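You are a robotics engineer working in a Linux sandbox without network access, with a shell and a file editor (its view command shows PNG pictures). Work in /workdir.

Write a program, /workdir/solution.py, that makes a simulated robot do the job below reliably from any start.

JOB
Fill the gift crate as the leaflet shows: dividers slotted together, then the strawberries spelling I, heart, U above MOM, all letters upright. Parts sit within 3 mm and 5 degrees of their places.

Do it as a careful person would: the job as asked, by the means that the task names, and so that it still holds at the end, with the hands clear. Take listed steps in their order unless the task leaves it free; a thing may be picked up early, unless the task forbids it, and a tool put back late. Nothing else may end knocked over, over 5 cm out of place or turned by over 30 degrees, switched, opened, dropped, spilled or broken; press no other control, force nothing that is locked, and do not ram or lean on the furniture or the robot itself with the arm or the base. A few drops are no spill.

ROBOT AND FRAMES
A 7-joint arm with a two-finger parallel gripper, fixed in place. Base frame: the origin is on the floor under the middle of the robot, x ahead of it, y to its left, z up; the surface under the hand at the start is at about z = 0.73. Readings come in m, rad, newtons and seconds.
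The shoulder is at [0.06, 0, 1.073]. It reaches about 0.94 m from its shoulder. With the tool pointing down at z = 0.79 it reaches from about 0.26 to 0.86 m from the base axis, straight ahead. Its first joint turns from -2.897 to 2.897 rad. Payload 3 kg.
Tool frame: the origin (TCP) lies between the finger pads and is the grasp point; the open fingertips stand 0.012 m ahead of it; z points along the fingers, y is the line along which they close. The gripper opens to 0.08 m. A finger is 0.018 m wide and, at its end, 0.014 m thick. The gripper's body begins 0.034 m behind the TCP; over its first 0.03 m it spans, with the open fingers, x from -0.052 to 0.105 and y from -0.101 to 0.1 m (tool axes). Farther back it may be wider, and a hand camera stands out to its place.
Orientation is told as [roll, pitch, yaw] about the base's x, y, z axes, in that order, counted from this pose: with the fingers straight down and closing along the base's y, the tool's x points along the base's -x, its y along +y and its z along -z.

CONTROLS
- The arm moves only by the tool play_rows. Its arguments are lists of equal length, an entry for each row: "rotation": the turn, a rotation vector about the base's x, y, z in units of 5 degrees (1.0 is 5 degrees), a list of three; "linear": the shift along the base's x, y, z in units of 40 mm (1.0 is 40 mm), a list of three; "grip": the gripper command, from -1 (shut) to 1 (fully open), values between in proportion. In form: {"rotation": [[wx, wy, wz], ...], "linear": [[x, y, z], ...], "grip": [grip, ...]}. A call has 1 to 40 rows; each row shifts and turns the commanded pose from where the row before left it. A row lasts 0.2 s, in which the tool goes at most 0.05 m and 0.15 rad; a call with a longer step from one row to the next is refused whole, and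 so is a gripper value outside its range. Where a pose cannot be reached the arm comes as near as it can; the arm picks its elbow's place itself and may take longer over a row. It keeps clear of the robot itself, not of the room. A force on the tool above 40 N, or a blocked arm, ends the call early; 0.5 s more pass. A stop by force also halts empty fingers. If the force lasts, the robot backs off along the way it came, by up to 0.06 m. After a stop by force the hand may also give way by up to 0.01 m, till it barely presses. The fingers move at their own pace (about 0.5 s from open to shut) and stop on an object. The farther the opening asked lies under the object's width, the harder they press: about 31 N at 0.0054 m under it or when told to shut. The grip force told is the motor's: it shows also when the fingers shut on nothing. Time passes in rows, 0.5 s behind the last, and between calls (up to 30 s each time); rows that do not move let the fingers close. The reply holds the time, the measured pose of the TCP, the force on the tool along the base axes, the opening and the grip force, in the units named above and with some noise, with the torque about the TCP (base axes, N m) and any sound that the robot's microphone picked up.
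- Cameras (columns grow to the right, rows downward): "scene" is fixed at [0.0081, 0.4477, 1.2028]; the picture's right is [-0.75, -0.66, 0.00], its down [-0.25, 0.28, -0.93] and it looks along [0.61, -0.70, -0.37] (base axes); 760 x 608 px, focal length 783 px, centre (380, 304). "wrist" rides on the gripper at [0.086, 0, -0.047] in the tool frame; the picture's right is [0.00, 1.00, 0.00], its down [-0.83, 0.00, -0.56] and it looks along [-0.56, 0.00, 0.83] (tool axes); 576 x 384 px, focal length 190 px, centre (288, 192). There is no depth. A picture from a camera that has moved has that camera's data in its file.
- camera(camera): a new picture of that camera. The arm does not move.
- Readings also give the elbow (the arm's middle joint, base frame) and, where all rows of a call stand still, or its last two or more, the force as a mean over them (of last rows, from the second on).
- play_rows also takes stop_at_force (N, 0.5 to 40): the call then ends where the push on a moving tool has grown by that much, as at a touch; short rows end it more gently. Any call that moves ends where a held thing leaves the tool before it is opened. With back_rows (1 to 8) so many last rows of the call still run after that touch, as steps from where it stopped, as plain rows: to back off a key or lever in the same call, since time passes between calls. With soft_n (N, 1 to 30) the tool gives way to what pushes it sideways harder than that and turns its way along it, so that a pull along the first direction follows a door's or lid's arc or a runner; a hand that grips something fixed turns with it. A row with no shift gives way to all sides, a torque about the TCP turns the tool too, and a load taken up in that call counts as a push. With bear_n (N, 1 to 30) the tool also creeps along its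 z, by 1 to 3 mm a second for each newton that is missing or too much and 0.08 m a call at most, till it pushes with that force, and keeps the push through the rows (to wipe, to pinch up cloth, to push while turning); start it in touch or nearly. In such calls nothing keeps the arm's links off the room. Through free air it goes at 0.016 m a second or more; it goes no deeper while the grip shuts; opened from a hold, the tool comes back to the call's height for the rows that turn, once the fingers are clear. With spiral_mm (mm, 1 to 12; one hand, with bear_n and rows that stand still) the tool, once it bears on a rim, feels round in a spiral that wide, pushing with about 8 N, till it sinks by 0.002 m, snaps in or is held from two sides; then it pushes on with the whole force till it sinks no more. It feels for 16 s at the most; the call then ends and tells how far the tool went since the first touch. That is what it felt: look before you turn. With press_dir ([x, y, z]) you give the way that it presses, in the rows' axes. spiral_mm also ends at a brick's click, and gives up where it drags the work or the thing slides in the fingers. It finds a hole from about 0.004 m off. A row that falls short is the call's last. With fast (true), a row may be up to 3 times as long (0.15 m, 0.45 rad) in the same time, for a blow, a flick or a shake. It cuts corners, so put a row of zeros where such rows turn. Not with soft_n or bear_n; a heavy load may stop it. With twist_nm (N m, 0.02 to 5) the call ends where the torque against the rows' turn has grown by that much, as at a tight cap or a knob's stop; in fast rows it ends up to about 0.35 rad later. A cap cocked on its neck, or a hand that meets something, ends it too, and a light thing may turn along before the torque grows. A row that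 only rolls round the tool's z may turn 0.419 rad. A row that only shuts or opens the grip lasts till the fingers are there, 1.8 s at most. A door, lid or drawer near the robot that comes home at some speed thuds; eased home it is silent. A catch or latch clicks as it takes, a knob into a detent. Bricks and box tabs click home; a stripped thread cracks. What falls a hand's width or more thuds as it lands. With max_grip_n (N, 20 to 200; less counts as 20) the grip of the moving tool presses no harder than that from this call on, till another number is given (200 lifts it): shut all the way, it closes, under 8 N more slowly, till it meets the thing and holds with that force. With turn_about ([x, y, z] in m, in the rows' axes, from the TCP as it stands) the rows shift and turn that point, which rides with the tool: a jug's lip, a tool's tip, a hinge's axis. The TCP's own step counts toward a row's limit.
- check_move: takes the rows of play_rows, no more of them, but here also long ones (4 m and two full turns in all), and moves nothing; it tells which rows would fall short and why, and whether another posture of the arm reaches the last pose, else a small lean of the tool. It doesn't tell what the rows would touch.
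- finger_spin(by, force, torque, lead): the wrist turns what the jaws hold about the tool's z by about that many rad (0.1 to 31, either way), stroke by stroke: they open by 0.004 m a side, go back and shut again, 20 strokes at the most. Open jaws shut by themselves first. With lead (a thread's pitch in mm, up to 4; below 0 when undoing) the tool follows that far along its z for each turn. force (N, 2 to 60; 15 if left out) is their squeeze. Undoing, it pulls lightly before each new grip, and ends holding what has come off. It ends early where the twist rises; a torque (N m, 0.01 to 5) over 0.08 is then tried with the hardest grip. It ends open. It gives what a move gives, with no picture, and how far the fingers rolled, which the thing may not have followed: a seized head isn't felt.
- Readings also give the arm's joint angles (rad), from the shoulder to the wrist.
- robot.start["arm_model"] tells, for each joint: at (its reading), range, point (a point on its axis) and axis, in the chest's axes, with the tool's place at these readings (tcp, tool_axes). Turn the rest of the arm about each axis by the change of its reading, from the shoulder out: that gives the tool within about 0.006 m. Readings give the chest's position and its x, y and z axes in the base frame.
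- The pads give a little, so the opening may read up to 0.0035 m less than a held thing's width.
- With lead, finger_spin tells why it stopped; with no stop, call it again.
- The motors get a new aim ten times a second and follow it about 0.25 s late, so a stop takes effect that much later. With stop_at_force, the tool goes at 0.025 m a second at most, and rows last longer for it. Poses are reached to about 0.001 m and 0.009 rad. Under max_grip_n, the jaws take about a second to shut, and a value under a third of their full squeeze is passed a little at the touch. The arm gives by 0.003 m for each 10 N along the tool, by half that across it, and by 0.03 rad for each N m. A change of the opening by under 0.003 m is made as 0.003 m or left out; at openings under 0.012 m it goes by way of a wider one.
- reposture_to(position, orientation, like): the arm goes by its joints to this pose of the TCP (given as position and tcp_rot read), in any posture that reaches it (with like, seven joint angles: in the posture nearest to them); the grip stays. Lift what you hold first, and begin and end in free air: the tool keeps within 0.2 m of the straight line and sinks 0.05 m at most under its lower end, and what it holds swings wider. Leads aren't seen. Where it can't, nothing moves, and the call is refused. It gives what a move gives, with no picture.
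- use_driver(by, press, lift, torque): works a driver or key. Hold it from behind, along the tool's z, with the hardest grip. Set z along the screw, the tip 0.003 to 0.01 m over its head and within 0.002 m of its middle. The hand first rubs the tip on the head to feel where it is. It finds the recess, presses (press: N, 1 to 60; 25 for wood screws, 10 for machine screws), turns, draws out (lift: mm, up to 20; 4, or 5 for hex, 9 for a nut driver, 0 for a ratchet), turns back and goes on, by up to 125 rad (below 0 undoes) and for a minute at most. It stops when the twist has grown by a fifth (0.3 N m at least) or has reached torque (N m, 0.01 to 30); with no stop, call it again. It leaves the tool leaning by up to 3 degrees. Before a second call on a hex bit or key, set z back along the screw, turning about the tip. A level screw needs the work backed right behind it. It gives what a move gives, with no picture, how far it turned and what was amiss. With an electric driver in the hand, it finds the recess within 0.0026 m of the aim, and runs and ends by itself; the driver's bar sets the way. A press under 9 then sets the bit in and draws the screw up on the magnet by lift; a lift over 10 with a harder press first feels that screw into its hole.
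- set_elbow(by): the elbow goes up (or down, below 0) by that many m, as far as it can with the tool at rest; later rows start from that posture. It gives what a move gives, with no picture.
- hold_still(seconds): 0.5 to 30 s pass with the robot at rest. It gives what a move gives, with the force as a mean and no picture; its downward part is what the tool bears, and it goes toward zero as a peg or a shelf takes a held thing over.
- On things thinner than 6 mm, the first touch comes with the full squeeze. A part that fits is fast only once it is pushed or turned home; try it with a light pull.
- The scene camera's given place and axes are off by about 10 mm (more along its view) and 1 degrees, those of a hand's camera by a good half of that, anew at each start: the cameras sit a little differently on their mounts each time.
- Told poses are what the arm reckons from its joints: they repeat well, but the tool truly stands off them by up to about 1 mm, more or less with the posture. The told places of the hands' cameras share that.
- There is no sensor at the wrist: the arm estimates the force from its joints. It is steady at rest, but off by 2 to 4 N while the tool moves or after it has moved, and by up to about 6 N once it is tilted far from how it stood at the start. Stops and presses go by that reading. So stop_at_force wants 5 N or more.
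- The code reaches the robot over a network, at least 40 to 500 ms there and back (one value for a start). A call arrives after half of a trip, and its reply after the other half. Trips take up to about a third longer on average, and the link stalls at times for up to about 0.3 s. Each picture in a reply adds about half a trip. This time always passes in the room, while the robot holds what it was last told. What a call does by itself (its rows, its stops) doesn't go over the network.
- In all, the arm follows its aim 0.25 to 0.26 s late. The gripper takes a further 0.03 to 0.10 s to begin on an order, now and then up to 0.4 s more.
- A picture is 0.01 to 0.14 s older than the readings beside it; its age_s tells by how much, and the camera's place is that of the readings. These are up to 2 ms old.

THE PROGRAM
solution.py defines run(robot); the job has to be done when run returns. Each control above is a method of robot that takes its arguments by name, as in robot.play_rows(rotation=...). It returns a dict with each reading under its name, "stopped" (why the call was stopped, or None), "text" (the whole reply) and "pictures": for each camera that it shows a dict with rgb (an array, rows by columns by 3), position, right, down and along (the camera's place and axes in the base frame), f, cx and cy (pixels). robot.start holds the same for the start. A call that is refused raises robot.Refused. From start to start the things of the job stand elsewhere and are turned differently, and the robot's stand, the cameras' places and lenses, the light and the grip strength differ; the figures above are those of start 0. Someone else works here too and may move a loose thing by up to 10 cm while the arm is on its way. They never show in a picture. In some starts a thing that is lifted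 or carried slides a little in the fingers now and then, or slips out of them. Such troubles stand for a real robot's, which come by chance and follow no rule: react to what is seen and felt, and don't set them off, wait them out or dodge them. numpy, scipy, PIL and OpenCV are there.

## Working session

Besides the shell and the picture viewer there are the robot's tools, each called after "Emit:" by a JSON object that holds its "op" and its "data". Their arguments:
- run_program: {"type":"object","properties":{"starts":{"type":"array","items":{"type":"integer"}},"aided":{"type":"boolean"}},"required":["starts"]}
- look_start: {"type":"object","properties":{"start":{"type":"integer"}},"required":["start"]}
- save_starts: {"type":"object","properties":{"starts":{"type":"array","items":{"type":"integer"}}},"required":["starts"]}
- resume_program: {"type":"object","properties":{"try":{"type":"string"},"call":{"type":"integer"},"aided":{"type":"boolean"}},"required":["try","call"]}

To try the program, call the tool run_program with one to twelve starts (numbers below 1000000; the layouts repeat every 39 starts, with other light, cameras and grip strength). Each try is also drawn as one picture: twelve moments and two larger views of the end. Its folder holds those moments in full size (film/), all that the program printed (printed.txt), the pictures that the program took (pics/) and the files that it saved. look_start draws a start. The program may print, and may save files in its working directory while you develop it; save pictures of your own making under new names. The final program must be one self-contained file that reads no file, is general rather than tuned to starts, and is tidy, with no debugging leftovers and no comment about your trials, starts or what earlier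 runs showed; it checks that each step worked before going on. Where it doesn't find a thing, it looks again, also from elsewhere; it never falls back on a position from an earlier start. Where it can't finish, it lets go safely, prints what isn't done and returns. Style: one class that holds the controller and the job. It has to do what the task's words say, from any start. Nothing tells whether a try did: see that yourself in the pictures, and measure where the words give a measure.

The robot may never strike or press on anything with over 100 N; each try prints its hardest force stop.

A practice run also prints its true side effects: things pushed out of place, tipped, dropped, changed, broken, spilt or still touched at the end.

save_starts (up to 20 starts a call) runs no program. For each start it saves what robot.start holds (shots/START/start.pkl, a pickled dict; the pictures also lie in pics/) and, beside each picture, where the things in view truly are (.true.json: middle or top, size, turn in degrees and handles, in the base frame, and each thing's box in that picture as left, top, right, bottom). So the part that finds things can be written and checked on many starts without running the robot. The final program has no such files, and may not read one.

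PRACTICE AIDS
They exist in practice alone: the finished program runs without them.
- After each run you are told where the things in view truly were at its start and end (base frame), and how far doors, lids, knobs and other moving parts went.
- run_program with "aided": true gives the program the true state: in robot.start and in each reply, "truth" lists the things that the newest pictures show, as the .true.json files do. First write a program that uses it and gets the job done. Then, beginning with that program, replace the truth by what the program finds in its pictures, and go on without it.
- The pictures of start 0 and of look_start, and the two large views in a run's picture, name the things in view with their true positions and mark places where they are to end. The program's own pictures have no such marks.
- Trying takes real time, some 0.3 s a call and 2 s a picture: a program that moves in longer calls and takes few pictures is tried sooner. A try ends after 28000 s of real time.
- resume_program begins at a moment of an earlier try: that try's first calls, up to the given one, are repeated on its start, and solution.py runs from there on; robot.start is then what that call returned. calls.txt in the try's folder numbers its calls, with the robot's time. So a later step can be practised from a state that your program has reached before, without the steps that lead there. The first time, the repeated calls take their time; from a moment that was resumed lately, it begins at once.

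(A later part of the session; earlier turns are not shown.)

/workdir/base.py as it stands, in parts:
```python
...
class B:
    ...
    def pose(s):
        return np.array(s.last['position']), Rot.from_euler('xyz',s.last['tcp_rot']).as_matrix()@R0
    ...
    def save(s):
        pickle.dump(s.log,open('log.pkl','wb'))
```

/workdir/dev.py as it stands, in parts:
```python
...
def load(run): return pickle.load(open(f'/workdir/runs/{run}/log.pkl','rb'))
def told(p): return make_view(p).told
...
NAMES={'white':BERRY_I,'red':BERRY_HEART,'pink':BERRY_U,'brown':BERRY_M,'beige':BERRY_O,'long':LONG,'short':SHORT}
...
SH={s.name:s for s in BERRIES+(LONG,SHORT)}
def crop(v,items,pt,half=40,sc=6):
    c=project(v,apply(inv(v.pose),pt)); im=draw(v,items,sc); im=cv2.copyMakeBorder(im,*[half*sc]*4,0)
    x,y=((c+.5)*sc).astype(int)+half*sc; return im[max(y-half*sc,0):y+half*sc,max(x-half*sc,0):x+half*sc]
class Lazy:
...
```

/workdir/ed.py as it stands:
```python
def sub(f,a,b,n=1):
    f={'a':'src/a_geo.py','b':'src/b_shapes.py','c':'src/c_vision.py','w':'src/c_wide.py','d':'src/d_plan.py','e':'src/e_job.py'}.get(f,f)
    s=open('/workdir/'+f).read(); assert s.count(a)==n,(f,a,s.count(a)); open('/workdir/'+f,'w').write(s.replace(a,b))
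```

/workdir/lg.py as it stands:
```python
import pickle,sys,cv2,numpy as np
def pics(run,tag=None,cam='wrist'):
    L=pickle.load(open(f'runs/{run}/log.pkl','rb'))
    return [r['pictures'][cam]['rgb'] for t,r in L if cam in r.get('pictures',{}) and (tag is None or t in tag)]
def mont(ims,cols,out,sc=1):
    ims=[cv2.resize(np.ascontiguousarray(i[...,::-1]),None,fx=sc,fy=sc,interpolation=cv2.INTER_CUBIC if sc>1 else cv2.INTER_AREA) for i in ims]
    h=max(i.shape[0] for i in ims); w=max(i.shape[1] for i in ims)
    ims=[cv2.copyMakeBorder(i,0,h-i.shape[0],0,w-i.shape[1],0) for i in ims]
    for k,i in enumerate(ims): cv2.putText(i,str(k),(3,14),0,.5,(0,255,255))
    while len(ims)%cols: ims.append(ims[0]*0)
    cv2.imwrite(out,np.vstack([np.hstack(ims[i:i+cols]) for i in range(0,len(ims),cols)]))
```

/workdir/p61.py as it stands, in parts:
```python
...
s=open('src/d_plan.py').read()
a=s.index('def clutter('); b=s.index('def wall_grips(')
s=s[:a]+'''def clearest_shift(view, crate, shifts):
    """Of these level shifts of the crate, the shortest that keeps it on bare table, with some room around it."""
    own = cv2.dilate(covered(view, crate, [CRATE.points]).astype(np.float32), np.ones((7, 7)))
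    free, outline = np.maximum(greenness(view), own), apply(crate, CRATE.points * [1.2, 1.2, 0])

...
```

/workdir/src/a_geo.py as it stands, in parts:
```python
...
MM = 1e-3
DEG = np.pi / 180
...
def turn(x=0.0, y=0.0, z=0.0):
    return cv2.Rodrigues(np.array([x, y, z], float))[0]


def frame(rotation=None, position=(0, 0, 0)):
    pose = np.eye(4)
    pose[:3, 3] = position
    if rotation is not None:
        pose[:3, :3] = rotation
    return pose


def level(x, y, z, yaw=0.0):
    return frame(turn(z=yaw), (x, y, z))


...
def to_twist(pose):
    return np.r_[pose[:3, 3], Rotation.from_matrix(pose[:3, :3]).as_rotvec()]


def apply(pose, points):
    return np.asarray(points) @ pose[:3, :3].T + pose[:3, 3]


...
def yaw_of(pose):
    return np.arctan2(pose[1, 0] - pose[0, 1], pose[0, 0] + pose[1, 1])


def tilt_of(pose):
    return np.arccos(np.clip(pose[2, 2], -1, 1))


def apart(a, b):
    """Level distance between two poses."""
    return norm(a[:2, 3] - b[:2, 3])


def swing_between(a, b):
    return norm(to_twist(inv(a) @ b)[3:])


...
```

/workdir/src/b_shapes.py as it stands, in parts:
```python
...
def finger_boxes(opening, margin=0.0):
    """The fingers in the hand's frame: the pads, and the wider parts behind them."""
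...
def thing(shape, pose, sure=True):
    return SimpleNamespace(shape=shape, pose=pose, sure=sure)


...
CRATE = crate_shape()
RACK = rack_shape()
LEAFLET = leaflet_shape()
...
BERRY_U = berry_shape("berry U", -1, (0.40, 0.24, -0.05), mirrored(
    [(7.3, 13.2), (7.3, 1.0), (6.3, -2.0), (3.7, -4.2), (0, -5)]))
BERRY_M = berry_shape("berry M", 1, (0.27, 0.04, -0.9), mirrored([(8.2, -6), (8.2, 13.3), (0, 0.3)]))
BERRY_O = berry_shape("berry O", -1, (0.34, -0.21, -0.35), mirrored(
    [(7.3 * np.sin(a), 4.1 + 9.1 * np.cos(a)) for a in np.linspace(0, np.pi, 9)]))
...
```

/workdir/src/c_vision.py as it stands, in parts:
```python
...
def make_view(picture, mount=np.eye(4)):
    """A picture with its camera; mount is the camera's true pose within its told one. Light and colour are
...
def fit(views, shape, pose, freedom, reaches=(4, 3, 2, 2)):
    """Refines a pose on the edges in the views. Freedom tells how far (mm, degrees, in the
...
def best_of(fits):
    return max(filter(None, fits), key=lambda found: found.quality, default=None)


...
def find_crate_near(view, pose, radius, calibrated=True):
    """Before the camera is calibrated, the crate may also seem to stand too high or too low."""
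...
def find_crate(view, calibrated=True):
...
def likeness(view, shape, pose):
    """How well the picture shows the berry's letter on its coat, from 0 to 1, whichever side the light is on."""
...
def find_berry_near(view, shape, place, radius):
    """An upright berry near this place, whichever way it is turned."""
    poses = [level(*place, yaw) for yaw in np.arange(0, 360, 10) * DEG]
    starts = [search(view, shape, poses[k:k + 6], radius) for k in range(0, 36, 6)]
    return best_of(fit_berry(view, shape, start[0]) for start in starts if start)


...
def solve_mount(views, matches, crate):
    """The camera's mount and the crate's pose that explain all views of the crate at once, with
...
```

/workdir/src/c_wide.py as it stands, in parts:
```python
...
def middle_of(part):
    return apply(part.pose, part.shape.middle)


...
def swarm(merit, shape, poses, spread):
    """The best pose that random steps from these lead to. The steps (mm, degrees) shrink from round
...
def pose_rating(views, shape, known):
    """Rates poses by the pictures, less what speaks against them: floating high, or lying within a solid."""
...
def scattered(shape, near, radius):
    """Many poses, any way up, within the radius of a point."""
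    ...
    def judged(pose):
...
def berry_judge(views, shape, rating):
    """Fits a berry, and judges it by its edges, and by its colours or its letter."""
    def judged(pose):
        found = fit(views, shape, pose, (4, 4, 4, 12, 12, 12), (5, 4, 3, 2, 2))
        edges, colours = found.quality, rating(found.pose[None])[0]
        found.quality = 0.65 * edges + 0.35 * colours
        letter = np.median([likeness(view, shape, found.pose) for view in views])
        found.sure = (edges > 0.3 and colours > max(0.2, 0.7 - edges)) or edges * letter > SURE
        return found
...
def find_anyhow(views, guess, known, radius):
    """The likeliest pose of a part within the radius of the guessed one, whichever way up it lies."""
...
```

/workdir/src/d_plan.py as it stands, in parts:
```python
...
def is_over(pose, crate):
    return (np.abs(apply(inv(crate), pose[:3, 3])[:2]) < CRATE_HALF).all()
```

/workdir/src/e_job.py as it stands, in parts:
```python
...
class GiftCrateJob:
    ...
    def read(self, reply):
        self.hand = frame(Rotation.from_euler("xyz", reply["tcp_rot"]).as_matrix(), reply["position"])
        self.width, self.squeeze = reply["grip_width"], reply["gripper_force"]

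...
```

Emit:
{"op": "run_program", "data": {"starts": [218,213,212], "aided": true}}

```text
start 218: the program ran to its end; ended at 501 s after 237 calls; force stops 0; side effects: none; picture: runs/062_start218/film.png
truly, at the start (base frame, m): gift crate middle [0.57, -0.15, 0.745], turned -12.0 degrees; long divider middle [0.661, 0.095, 0.75], turned -90.0 degrees; short divider middle [0.581, 0.095, 0.75], turned -90.0 degrees; short divider middle [0.621, 0.095, 0.75], turned -90.0 degrees; white letter strawberry middle [0.512, -0.408, 0.749], turned -154.0 degrees; red heart strawberry middle [0.607, -0.335, 0.753], turned -107.0 degrees; pink letter strawberry middle [0.687, -0.329, 0.752], turned -79.0 degrees; brown letter strawberry middle [0.691, -0.4, 0.753], turned -99.0 degrees; beige letter strawberry middle [0.719, -0.474, 0.753], turned -66.0 degrees; brown letter strawberry middle [0.623, -0.442, 0.753], turned -168.0 degrees; baking tray middle [0.65, -0.402, 0.735], turned -87.0 degrees
truly, at the end (base frame, m): gift crate middle [0.573, -0.145, 0.745], turned -12.0 degrees; long divider middle [0.573, -0.145, 0.748], turned 168.0 degrees; short divider middle [0.546, -0.139, 0.748], turned -102.0 degrees; short divider middle [0.601, -0.151, 0.748], turned -102.0 degrees; white letter strawberry middle [0.525, -0.099, 0.755], turned -12.0 degrees; red heart strawberry middle [0.58, -0.11, 0.755], turned -11.0 degrees; pink letter strawberry middle [0.635, -0.122, 0.754], turned -13.0 degrees; brown letter strawberry middle [0.511, -0.165, 0.755], turned -12.0 degrees; beige letter strawberry middle [0.566, -0.176, 0.755], turned -13.0 degrees; brown letter strawberry middle [0.62, -0.188, 0.755], turned -12.0 degrees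; divider rack middle [0.62, 0.095, 0.738], turned -90.0 degrees; crate leaflet middle [0.889, -0.148, 0.863], turned -87.0 degrees; baking tray middle [0.65, -0.402, 0.735], turned -87.0 degrees
berry M: it is no longer where it was
The crate is filled.
ERR 0,-0,0/0 0,-0,0/0 -0,-1,0/0 -1,0,0/0 -0,1,0/1 -0,0,0/-1 -0,1,0/0 -0,1,0/-1 -1,1,0/0
calls 237 pics 74 cpu 74

start 213: the program ran to its end; ended at 512 s after 254 calls; force stops 0; side effects: none; picture: runs/062_start213/film.png
truly, at the start (base frame, m): gift crate middle [0.544, 0.403, 0.745], turned 64.0 degrees; long divider middle [0.368, 0.645, 0.75], turned -21.0 degrees; short divider middle [0.339, 0.57, 0.75], turned -21.0 degrees; short divider middle [0.353, 0.607, 0.75], turned -21.0 degrees; white letter strawberry middle [0.76, 0.172, 0.753], turned -30.0 degrees; red heart strawberry middle [0.633, 0.256, 0.753], turned 67.0 degrees; pink letter strawberry middle [0.716, 0.327, 0.752], turned -36.0 degrees; brown letter strawberry middle [0.767, 0.278, 0.753], turned -56.0 degrees; beige letter strawberry middle [0.816, 0.229, 0.753], turned -22.0 degrees; brown letter strawberry middle [0.71, 0.221, 0.753], turned -39.0 degrees; baking tray middle [0.737, 0.248, 0.735], turned -44.0 degrees
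truly, at the end (base frame, m): gift crate middle [0.476, 0.36, 0.745], turned 65.0 degrees; long divider middle [0.477, 0.359, 0.748], turned -115.0 degrees; short divider middle [0.489, 0.385, 0.748], turned -25.0 degrees; short divider middle [0.465, 0.334, 0.748], turned -25.0 degrees; white letter strawberry middle [0.533, 0.396, 0.755], turned -115.0 degrees; red heart strawberry middle [0.508, 0.345, 0.755], turned -115.0 degrees; pink letter strawberry middle [0.484, 0.294, 0.754], turned -115.0 degrees; brown letter strawberry middle [0.423, 0.323, 0.755], turned -115.0 degrees; beige letter strawberry middle [0.447, 0.374, 0.755], turned -115.0 degrees; brown letter strawberry middle [0.47, 0.424, 0.755], turned -115.0 degrees; divider rack middle [0.354, 0.608, 0.738], turned -22.0 degrees; baking tray middle [0.737, 0.248, 0.735], turned -44.0 degrees; crate leaflet middle [0.731, 0.643, 0.863], turned -44.0 degrees
long divider: the views of the crate don't agree
The crate is filled.
ERR 0,1,0/0 1,0,0/0 1,-0,0/0 -1,1,0/0 0,0,0/0 0,0,0/0 1,1,0/0 -0,1,0/0 -0,1,0/0
calls 254 pics 79 cpu 77

start 212: the program ran to its end; ended at 551 s after 279 calls; force stops 0; side effects: none; picture: runs/062_start212/film.png
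truly, at the start (base frame, m): gift crate middle [0.62, -0.203, 0.745], turned -89.0 degrees; long divider middle [0.664, 0.042, 0.75], turned -81.0 degrees; short divider middle [0.585, 0.03, 0.75], turned -81.0 degrees; short divider middle [0.625, 0.036, 0.75], turned -81.0 degrees; white letter strawberry middle [0.517, -0.452, 0.749], turned 143.0 degrees; red heart strawberry middle [0.514, -0.341, 0.749], turned -103.0 degrees; pink letter strawberry middle [0.681, -0.361, 0.752], turned -80.0 degrees; brown letter strawberry middle [0.684, -0.432, 0.753], turned -100.0 degrees; beige letter strawberry middle [0.7, -0.517, 0.753], turned -46.0 degrees; brown letter strawberry middle [0.592, -0.375, 0.753], turned 98.0 degrees; divider rack middle [0.625, 0.036, 0.738], turned -81.0 degrees
truly, at the end (base frame, m): gift crate middle [0.62, -0.204, 0.745], turned -88.0 degrees; long divider middle [0.62, -0.204, 0.748], turned -88.0 degrees; short divider middle [0.619, -0.177, 0.748], turned -178.0 degrees; short divider middle [0.621, -0.233, 0.748], turned -178.0 degrees; white letter strawberry middle [0.653, -0.148, 0.755], turned -87.0 degrees; red heart strawberry middle [0.654, -0.204, 0.755], turned -87.0 degrees; pink letter strawberry middle [0.656, -0.259, 0.754], turned -86.0 degrees; brown letter strawberry middle [0.589, -0.262, 0.755], turned -87.0 degrees; beige letter strawberry middle [0.587, -0.205, 0.755], turned -87.0 degrees; brown letter strawberry middle [0.587, -0.149, 0.755], turned -88.0 degrees; crate leaflet middle [0.888, -0.228, 0.863], turned -101.0 degrees; baking tray middle [0.642, -0.434, 0.735], turned -88.0 degrees; divider rack middle [0.625, 0.036, 0.738], turned -81.0 degrees
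berry heart: it slipped out of the fingers
The crate is filled.
ERR -0,0,0/0 -0,-1,0/0 -0,-1,0/0 1,-0,0/1 1,-1,0/1 0,-1,0/2 -0,2,0/0 -0,-0,0/1 1,-0,0/1
calls 279 pics 82 cpu 95
```

```bash
cd /workdir && cat > pm.py <<'E'
# pm.py RUN FROMPIC COUNT [half]: montage of a run's wrist pictures (ordinal), labelled with call number and time
import sys,glob,cv2,numpy as np,json
run=sys.argv[1]; a=int(sys.argv[2]); n=int(sys.argv[3])
F=sorted(glob.glob(f'runs/{run}/pics/*_wrist.png'))[1:]
C=[l.split() for l in open(f'runs/{run}/calls.txt') if 'camera' in l]
print(len(F),len(C))
ims=[]
for k in range(a,min(a+n,len(F))):
    im=cv2.imread(F[k])[0:330,118:458].copy(); cv2.putText(im,'%d c%s %ss'%(k,C[k][0],C[k][1]),(3,15),0,.5,(0,255,255),1); ims.append(im)
while len(ims)%4: ims.append(ims[0]*0)
cv2.imwrite('v/a.png',np.vstack([np.hstack(ims[k:k+4]) for k in range(0,len(ims),4)]))
E
python pm.py 061_start218 42 16
```

```text
166 166
```

View /workdir/v/a.png

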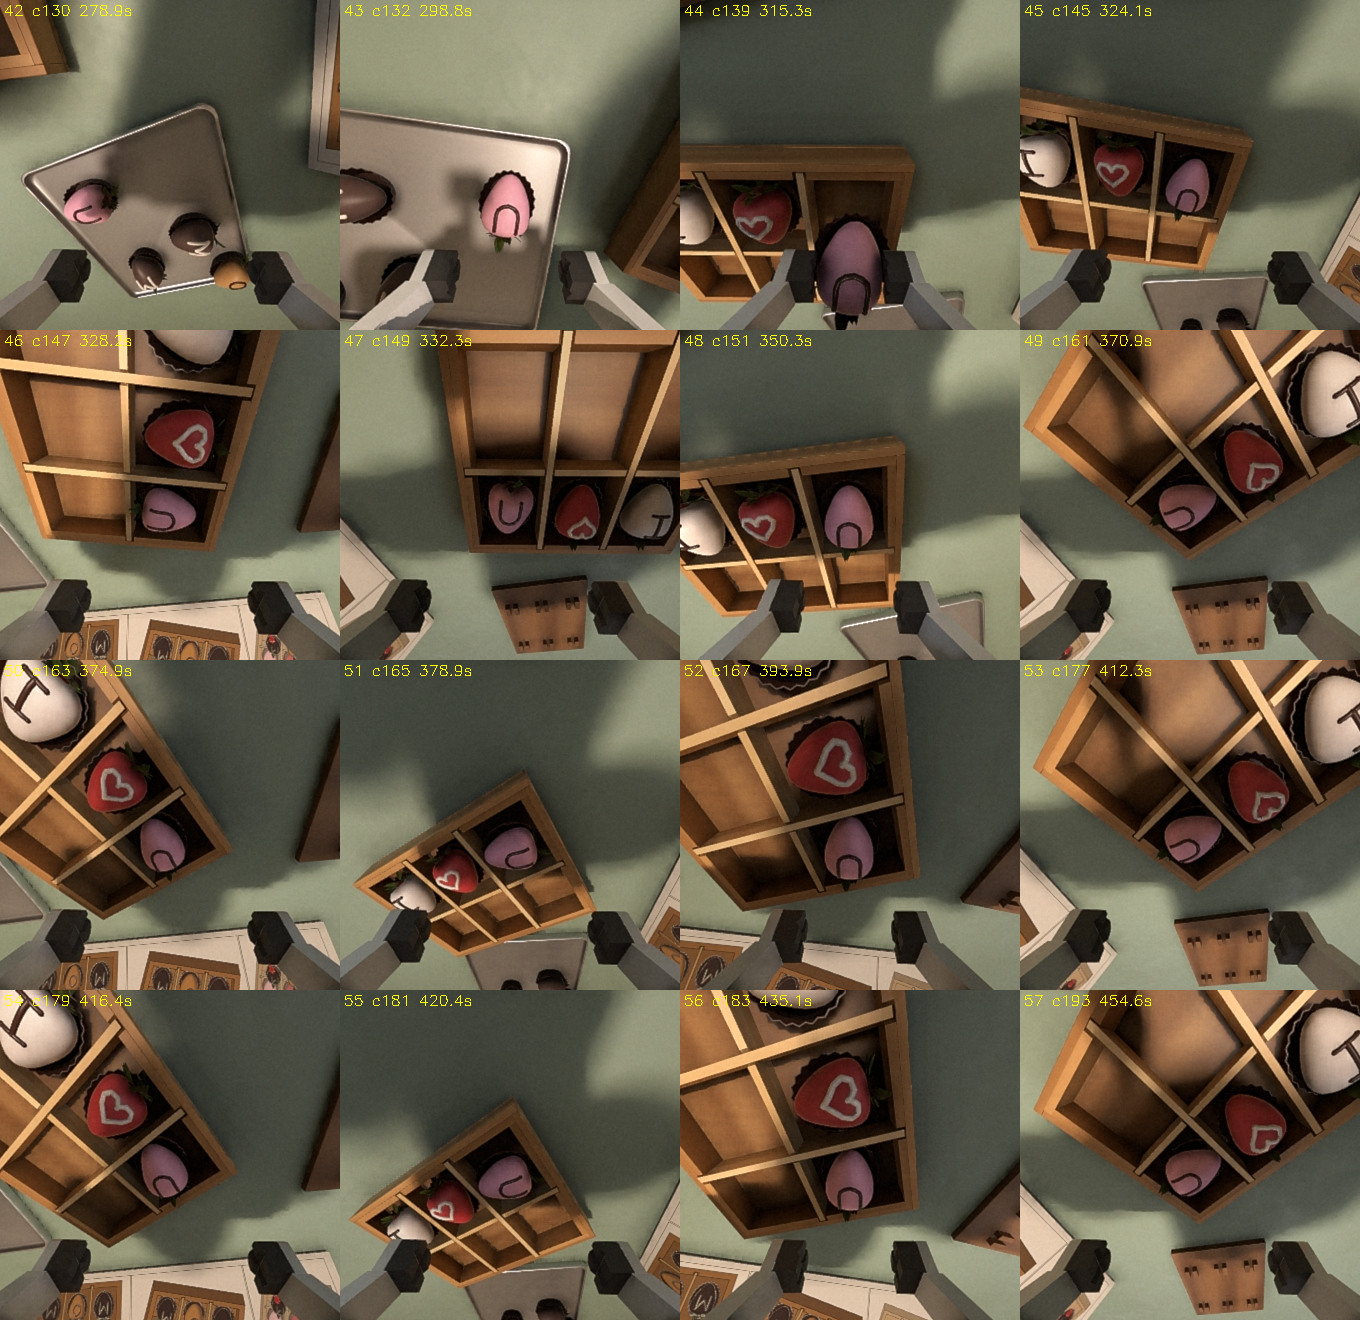

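```bash
cd /workdir && cat runs/061_start218/pics/$(ls runs/061_start218/pics | grep wrist.json | sed -n 5p); echo; cat > off.py <<'E'
# offline views of a final-build run
from dev import *
def pics(run):
    F=sorted(glob.glob(f'/workdir/runs/{run}/pics/*_wrist.png')); out=[]
    for f in F:
        out.append(f)
    return out
def rd(f):
    j=json.load(open(f[:-4]+'.json')); j=j.get('camera',j) if isinstance(j.get('camera'),dict) else j
    return {**j,'rgb':cv2.imread(f)[...,::-1]}
class Off:
    def __init__(s,run,cal=range(2,8)):
        s.F=pics(run); s.mount=np.eye(4)
        r=np.array([[0,1,0],[-.83,0,-.56],[-.56,0,.83]]).T; 
        s.cam=frame(turn(y=np.pi)@Rotation.from_matrix(r).as_matrix(),turn(y=np.pi)@[.086,0,-.047])
        crate=find_crate(s.view(1),False).pose; V=[];M=[]
        for k in cal:
            v=s.view(k,margin=7); f=find_crate_near(v,crate,25*MM,False)
            if f and f.quality>.65: V.append(v); M+=f.matches; s.mount,crate,mis=solve_mount(V,M,crate)
        s.crate=crate; print('cal',len(V),mis,(to_twist(s.mount)/U).round(1))
    def view(s,k,w=.08,margin=1):
        v=make_view(rd(s.F[k+1]),s.mount); v.hand=v.told@inv(s.cam); v.screens=[(v.hand,finger_boxes(w,margin*MM))]; return v
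def P(p): return '<%.1f %.1f %.1f y%.0f t%.0f>'%(*(p[:3,3]*1e3),yaw_of(p)/DEG,tilt_of(p)/DEG)
E
cat > t46.py <<'E'
from off import *
o=Off('061_start218')
for k in range(36,45): print(k,P(o.view(k).hand))
E
python t46.py; python pm.py 061_start218 36 8
```

```text
{"position": [0.5884, -0.0683, 0.8585], "right": [0.9588, -0.2841, -0.0019], "down": [-0.2346, -0.7955, 0.5588], "along": [-0.1602, -0.5353, -0.8294], "f": 190.4, "cx": 288.0, "cy": 192.0, "age_s": 0.025}
cal 6 0.39914185082802695 [ 0.6  4.   3.3 -0.3 -0.3 -0.3]
36 <573.1 -110.0 840.7 y78 t0>
37 <574.2 -111.2 841.0 y-7 t0>
38 <573.6 -111.5 840.6 y-92 t0>
39 <693.2 -328.5 809.5 y11 t0>
40 <686.5 -328.6 841.0 y62 t0>
41 <686.8 -329.1 840.4 y-23 t0>
42 <686.1 -329.4 840.1 y-108 t0>
43 <625.1 -329.3 811.7 y11 t22>
44 <631.2 -115.9 806.7 y-102 t0>
166 166
```

```bash
cd /workdir && cat > t46.py <<'E'
from off import *
o=Off('061_start218')
V=[o.view(k) for k in (40,41,42)]
guess=thing(BERRY_U,level(.687,-.330,.734,-79*DEG)); known=[thing(CRATE,o.crate)]
f=find_anyhow(V,guess,known,30*MM); print(P(f.pose),f.quality,f.sure,[round(likeness(v,BERRY_U,f.pose),2) for v in V])
rating=pose_rating(V,BERRY_U,known); J=berry_judge(V,BERRY_U,rating)
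for v in V:
    g=find_berry_near(v,BERRY_U,(*f.pose[:2,3],.734),14*MM); print(' near',P(g.pose),round(g.quality,2))
    h=J(g.pose); print('  judged',P(h.pose),round(h.quality,2),h.sure,[round(likeness(v,BERRY_U,h.pose),2) for v in V])
v=o.view(43,.05); ff=fit([v],BERRY_U,f.pose,(1,1,1,2,2,2),(3,2,2)); print('confirm',ff.quality,likeness(v,BERRY_U,ff.pose))
from PIL import Image
Image.fromarray(np.vstack([np.hstack([crop(v,[(BERRY_U,p)],middle_of(f),30,5) for v in V+[v]]) for p in (f.pose,h.pose)])).save('v/a.png')
E
python t46.py
```

```text
cal 6 0.39914185082802695 [ 0.6  4.   3.3 -0.3 -0.3 -0.3]
<690.0 -400.7 760.5 y45 t170> 0.26987071150032843 False [0.0, 0.0, 0.0]
 near <687.7 -400.7 736.3 y-130 t1> 0.01
  judged <689.4 -399.6 734.4 y-109 t5> 0.24 False [np.float64(0.01), np.float64(0.23), np.float64(0.17)]
 near <686.4 -400.0 733.6 y-132 t0> 0.11
  judged <689.4 -399.6 733.6 y-116 t7> 0.17 False [np.float64(0.02), np.float64(0.3), np.float64(0.14)]
 near <687.8 -402.7 732.3 y-112 t1> 0.06
  judged <687.5 -397.9 732.4 y-107 t11> 0.23 False [np.float64(0.03), np.float64(0.05), np.float64(0.12)]
confirm 0.5022094786167145 0.0
```

```bash
cd /workdir && cat > t46.py <<'E'
from off import *
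o=Off('061_start218')
V=[o.view(k) for k in (40,41,42)]
B=lambda s,x,y,a: thing(s,level(x,y,.734,a*DEG)@level(0,-MM,0))
guess=thing(BERRY_U,level(.687,-.330,.734,-79*DEG)); known=[thing(CRATE,o.crate),B(BERRY_M,.691,-.4,-99),B(BERRY_O,.719,-.474,-66),B(BERRY_M,.623,-.442,-168)]
f=find_anyhow(V,guess,known,30*MM); print(P(f.pose),f.quality,f.sure,[round(likeness(v,BERRY_U,f.pose),2) for v in V])
rating=pose_rating(V,BERRY_U,known); J=berry_judge(V,BERRY_U,rating)
print('rating',rating(f.pose[None]))
for v in V:
    g=find_berry_near(v,BERRY_U,(*middle_of(f)[:2],.734),14*MM); print(' near',P(g.pose),round(g.quality,2))
    h=J(g.pose); print('  judged',P(h.pose),round(h.quality,2),h.sure,[round(likeness(v,BERRY_U,h.pose),2) for v in V],rating(h.pose[None]))
v=o.view(43,.05); ff=fit([v],BERRY_U,f.pose,(1,1,1,2,2,2),(3,2,2)); print('confirm',ff.quality,likeness(v,BERRY_U,ff.pose))
from PIL import Image
Image.fromarray(np.vstack([np.hstack([crop(v,[(BERRY_U,p)],middle_of(f),30,5) for v in V+[v]]) for p in (f.pose,h.pose)])).save('v/a.png')
E
python t46.py
```

```text
cal 6 0.39914185082802695 [ 0.6  4.   3.3 -0.3 -0.3 -0.3]
<704.7 -408.5 751.6 y-96 t108> 0.22380131637072265 False [0.0, 0.0, 0.0]
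rating [-0.42908394]
 near <687.6 -400.7 736.4 y-130 t1> 0.01
  judged <689.4 -399.6 734.3 y-109 t5> 0.1 False [np.float64(0.01), np.float64(0.23), np.float64(0.16)] [-0.54528682]
 near <685.2 -398.9 733.8 y-124 t1> 0.13
  judged <690.9 -400.0 733.1 y-109 t13> 0.06 False [np.float64(0.01), np.float64(0.27), np.float64(0.13)] [-0.55143475]
 near <687.8 -402.8 732.2 y-111 t1> 0.06
  judged <687.3 -397.6 732.4 y-107 t11> 0.11 False [np.float64(0.03), np.float64(0.04), np.float64(0.16)] [-0.53485608]
confirm 0.507289582490921 0.0
```

```bash
cd /workdir && cat > t46.py <<'E'
from off import *
o=Off('061_start218')
V=[o.view(k) for k in (40,41,42)]
B=lambda s,x,y,a: thing(s,level(x,y,.734,a*DEG)@level(0,-MM,0))
known=[thing(CRATE,o.crate),B(BERRY_M,.691,-.4,-99),B(BERRY_O,.719,-.474,-66),B(BERRY_M,.623,-.442,-168)]
rating=pose_rating(V,BERRY_U,known); J=berry_judge(V,BERRY_U,rating); W=[]
def say(t,h): print(t,P(h.pose),round(h.quality,2),h.sure,[round(float(likeness(v,BERRY_U,h.pose)),2) for v in V],rating(h.pose[None]).round(2))
for x in (.683,.68,.675,.67,.66,.65,.63):
    f=find_anyhow(V,thing(BERRY_U,level(x,-.330,.734,-79*DEG)),known,30*MM); say(x,f); W.append(f)
t=J(level(.62,-.33,.734,-79*DEG)); say('true',t)
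for tl in (0,15,30,-15,-30): f=J(level(.63,-.33,.734,101*DEG)@frame(turn(x=tl*DEG))); say('flip%d'%tl,f); W.append(f)
v=o.view(43,.05)
for f in W+[t]: ff=fit([v],BERRY_U,f.pose,(1,1,1,2,2,2),(3,2,2)); print('confirm %.2f %.2f'%(ff.quality,likeness(v,BERRY_U,ff.pose)),end='; ')
E
python t46.py
```

```text
cal 6 0.39914185082802695 [ 0.6  4.   3.3 -0.3 -0.3 -0.3]
0.683 <616.4 -330.9 733.3 y-80 t14> 0.52 True [0.92, 0.99, 0.97] [0.42]
0.68 <607.2 -324.4 738.0 y-99 t15> 0.39 True [0.57, 0.15, 0.41] [0.42]
0.675 <608.2 -331.9 733.9 y-87 t0> 0.79 True [1.0, 1.0, 0.98] [0.65]
0.67 <608.1 -332.0 734.0 y-87 t1> 0.8 True [1.0, 1.0, 0.98] [0.65]
0.66 <608.1 -332.0 734.0 y-87 t1> 0.79 True [1.0, 1.0, 0.98] [0.65]
0.65 <608.1 -331.8 733.9 y-87 t1> 0.79 True [1.0, 1.0, 0.98] [0.65]
0.63 <608.1 -332.0 734.0 y-87 t1> 0.79 True [1.0, 1.0, 0.98] [0.65]
true <619.8 -327.4 734.6 y-76 t9> 0.3 False [0.14, 0.0, 0.51] [0.18]
flip0 <626.8 -330.1 732.7 y94 t4> 0.15 False [0.05, 0.08, 0.1] [-0.1]
flip15 <628.7 -329.6 733.1 y98 t15> -0.04 False [0.0, 0.0, 0.01] [-0.4]
flip30 <628.2 -328.1 734.2 y92 t34> -0.13 False [0.0, 0.0, 0.0] [-0.59]
flip-15 <621.6 -330.4 733.8 y95 t1> 0.38 False [0.24, 0.17, 0.12] [0.16]
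flip-30 <624.5 -329.4 734.0 y106 t20> 0.3 False [0.0, 0.0, 0.27] [0.22]
confirm 0.64 0.96; confirm 0.43 0.34; confirm 0.97 1.00; confirm 0.98 1.00; confirm 0.97 1.00; confirm 0.97 1.00; confirm 0.97 1.00; confirm 0.36 0.05; confirm 0.26 0.09; confirm 0.10 0.01; confirm 0.64 0.51; confirm 0.48 0.10; confirm 0.40 0.17; 
```

```bash
cd /workdir && cat > p63.py <<'E'
from ed import sub
sub('w','''    found = judged(guess.pose)
    if found.quality < 0.72:
        spread = (25, 8, 8, 40, 8, 8) if divider else (8, 8, 8, 35, 35, 35)
        rough = swarm(rating, shape, scattered(shape, middle_of(guess), radius), spread)
        found = best_of([found] + [judged(pose) for pose in rough])
''','''    found, spread = judged(guess.pose), (25, 8, 8, 40, 8, 8) if divider else (8, 8, 8, 35, 35, 35)
    near = middle_of(guess)
    for _ in range(3):
        if found.quality > 0.72:
            break
        rough = swarm(rating, shape, scattered(shape, near, radius), spread)
        found = best_of([found] + [judged(pose) for pose in rough])
        if found.quality < 0.15 or (radius < 50 * MM and norm((middle_of(found) - near)[:2]) < 15 * MM):
            break
        near, radius = middle_of(found), 25 * MM
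''')
sub('w','''    """The likeliest pose of a part within the radius of the guessed one, whichever way up it lies."""''',
'''    """The likeliest pose of a part within the radius of the guessed one, whichever way up it lies. What turns
    up in a wide search, or at the fringe of one, is searched for again around its own place."""''')
sub('d','''        return tilt_of(part.pose) < 8 * DEG and apart(part.pose, target) < 16 * MM
''','''        return (tilt_of(part.pose) < 8 * DEG and apart(part.pose, target) < 16 * MM
                and swing_between(part.pose, target) < 40 * DEG)
''')
sub('d','"""Whether a berry stands upright in its cell, or a divider in its slots."""','"""Whether a berry stands in its cell about the right way round, or a divider in its slots."""')
E
PYTHONPATH=. python p63.py; nproc; cat > t47.py <<'E'
# fringe benchmark: upright berries outside the crate, displaced guesses
from dev import *
import sys,gc
old={}
for f in sorted(glob.glob('/workdir/old/src_057/[a-z]_*.py')): exec(compile(open(f).read(),f,'exec'),old)
SH.update(crate=CRATE,rack=RACK,leaflet=LEAFLET); KEY={v.name:k for k,v in NAMES.items()}
rng=np.random.default_rng(int(sys.argv[1])); n=0
logs=[f for f in sorted(glob.glob('runs/*/log.pkl')) if int(f[5:8]) in (34,43,44,56,59,62)]
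for f in logs[int(sys.argv[1])::2]:
    run=f.split('/')[1]; L=load(run); V=Lazy(L); m=0
    for t,r in L:
        if t!='find' or 'berry' not in r['guess'][0] or r['radius']>.05 or m>=1: continue
        k=r['pic']-1; sh=SH[r['guess'][0]]; c=apply(r['pose'],sh.middle)
        T=[t for q in V.P[k-2:k+1] for t in q.get('truth') or [] if t['name'].startswith(KEY[sh.name]) and norm(t['centre']-c)<.012]
        if not T or is_over(r['pose'],V.P[k]['state']['crate']): continue
        T=T[-1]; m+=1; views=V[k-2:k+1]; a=rng.uniform(0,6.28); d=rng.uniform(.04,.075)
        g=level(d*np.cos(a),d*np.sin(a),0)@r['pose']; o=[]
        for ns in (old,globals()):
            S={s.name:s for s in ns['BERRIES']+(ns['LONG'],ns['SHORT'],ns['CRATE'],ns['RACK'],ns['LEAFLET'])}; t0=time.time()
            x=ns['find_anyhow'](views,thing(S[sh.name],g),[thing(S[n],p) for n,p in r['known']],.03)
            e=norm(apply(x.pose,sh.middle)-c)*1e3; s=swing_between(x.pose,r['pose'])/DEG
            o.append('%s q%.2f e%.0f s%.0f %.0fs'%('none' if not x.sure else 'good' if e<4 and s<12 else 'WRONG',x.quality,e,s,time.time()-t0))
        print(run,k,sh.name,'tilt',T['tilt'],'d%.0f'%(d*1e3),' | '.join(o),flush=True)
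    del L,V; gc.collect()
E
(timeout 560 python t47.py 0 > o0.txt 2>&1 &) ; timeout 560 python t47.py 1 > o1.txt 2>&1; sleep 20; cat o0.txt o1.txt
```

```text
2
034_start134 60 berry O tilt 0 d49 good q0.91 e0 s0 9s | good q0.91 e0 s0 8s
034_start142 84 berry M tilt 116 d41 good q0.73 e0 s0 8s | good q0.73 e0 s0 5s
043_start1067 65 berry O tilt 0 d72 good q0.95 e0 s0 7s | good q0.95 e0 s0 5s
043_start1125 51 berry M tilt 0 d66 none q0.21 e119 s177 5s | none q0.25 e152 s144 13s
044_start1003 52 berry heart tilt 14 d73 WRONG q0.54 e5 s14 8s | good q0.81 e0 s0 12s
044_start1005 56 berry O tilt 0 d40 good q0.90 e0 s0 7s | good q0.90 e0 s0 6s
044_start1009 68 berry O tilt 0 d41 good q0.92 e0 s0 7s | good q0.92 e0 s0 6s
056_start1015 75 berry I tilt 0 d46 good q0.85 e0 s0 7s | good q0.85 e0 s0 4s
056_start1017 58 berry M tilt 0 d59 good q0.84 e0 s0 5s | good q0.84 e0 s0 5s
056_start1019 57 berry I tilt 0 d55 good q0.85 e0 s0 6s | good q0.85 e0 s0 6s
056_start1021 45 berry U tilt 104 d44 good q0.71 e0 s2 4s | good q0.71 e0 s1 8s
056_start1023 34 berry I tilt 0 d63 good q0.77 e0 s0 6s | good q0.77 e0 s0 5s
059_start14 77 berry O tilt 0 d53 good q0.94 e0 s0 7s | good q0.94 e0 s0 7s
059_start21 94 berry M tilt 0 d74 none q0.00 e136 s180 7s | none q0.00 e136 s180 8s
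059_start29 71 berry M tilt 71 d63 good q0.78 e0 s0 5s | good q0.78 e0 s0 6s
062_start212 40 berry heart tilt 68 d54 good q0.72 e0 s0 5s | good q0.72 e0 s0 10s
034_start119 64 berry U tilt 14 d73 WRONG q0.35 e6 s43 8s | good q0.90 e0 s0 11s
034_start139 35 berry I tilt 68 d73 none q0.09 e95 s140 7s | none q0.09 e95 s140 7s
034_start141 77 berry M tilt 0 d55 good q0.90 e0 s0 4s | good q0.90 e0 s0 5s
034_start143 56 berry M tilt 0 d54 good q0.88 e0 s0 6s | good q0.88 e0 s0 5s
034_start147 37 berry I tilt 114 d41 good q0.72 e0 s0 7s | good q0.72 e0 s0 8s
043_start1026 35 berry I tilt 0 d59 good q0.76 e0 s0 8s | good q0.76 e0 s0 6s
043_start1063 48 berry U tilt 0 d68 WRONG q0.79 e4 s170 5s | WRONG q0.79 e4 s170 5s
043_start1130 32 berry I tilt 0 d56 good q0.78 e0 s0 8s | good q0.78 e0 s0 8s
044_start1002 54 berry U tilt 14 d54 good q0.91 e0 s0 4s | good q0.91 e0 s0 4s
044_start1004 96 berry M tilt 120 d49 good q0.71 e0 s1 5s | good q0.71 e0 s1 11s
044_start1006 45 berry U tilt 0 d50 good q0.81 e0 s0 5s | good q0.81 e0 s0 4s
044_start1008 107 berry heart tilt 113 d74 WRONG q0.51 e2 s26 5s | good q0.57 e0 s5 9s
056_start1016 59 berry U tilt 0 d65 WRONG q0.49 e1 s48 8s | good q0.91 e0 s0 14s
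056_start1018 50 berry U tilt 0 d50 good q0.87 e0 s0 6s | good q0.87 e0 s0 5s
056_start1022 39 berry I tilt 71 d74 none q0.22 e6 s128 5s | good q0.67 e0 s0 11s
056_start1024 66 berry M tilt 0 d44 good q0.85 e0 s0 6s | good q0.85 e0 s0 5s
059_start22 130 berry M tilt 0 d67 good q0.91 e0 s0 6s | good q0.91 e0 s0 5s
059_start35 51 berry heart tilt 0 d72 none q0.10 e131 s155 7s | none q0.10 e131 s155 7s
```

```bash
cd /workdir && python pm.py 061_start213 18 16
```

```text
103 103
```

```bash
cd /workdir && ls && wc -l src/*.py && cat build.sh && ls tries 2>/dev/null | tail -30
```

```text
R.pkl
__pycache__
base.py
bm0.pkl
bm0.py
bm1.pkl
bm1.py
brows.pkl
build.sh
cal0.py
cal5.pkl
cs.npy
cs.py
cs2.py
dbg.py
dev.py
e1.py
e2.py
e3.py
e4.py
e5.py
e6.py
ed.py
exp
exp.sh
finds.pkl
held.py
lay.py
lf.py
lg.py
lint.py
lk.npy
lk.py
lk2.py
meas.py
mkres.py
mont.py
mounts.pkl
nud.py
o0.txt
o1.txt
off.py
old
p50.py
p51.py
p52.py
p60.py
p61.py
p62.py
p63.py
pics
pm.py
res_017.pkl
res_018.pkl
runs
shots
show.py
solution.py
src
start0
survey.npy
t1.py
t10.py
t11.py
t12.py
t13.py
t14.py
t15.py
t16.py
t17.py
t18.py
t2.py
t20.py
t21.py
t22.py
t23.py
t24.py
t25.py
t26.py
t27.py
t28.py
t28b.py
t29.py
t3.py
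t30.py
t31.py
t4.py
t40.py
t41.py
t42.py
t43.py
t44.py
t45.py
t46.py
t47.py
t5.py
t6.py
t7.py
t8.py
t9.py
tr.sh
v
vis.py
   122 src/a_geo.py
   207 src/b_shapes.py
   409 src/c_vision.py
   250 src/c_wide.py
   289 src/d_plan.py
   776 src/e_job.py
  2053 total
#!/bin/bash
cd /workdir; cat src/[a-z]_*.py > solution.py; [ "$1" = final ] || cat dbg.py >> solution.py; [ "$1" = drop ] && echo "_DROP=($2,$3)" >> solution.py; python -m py_compile solution.py && wc -l solution.py
```

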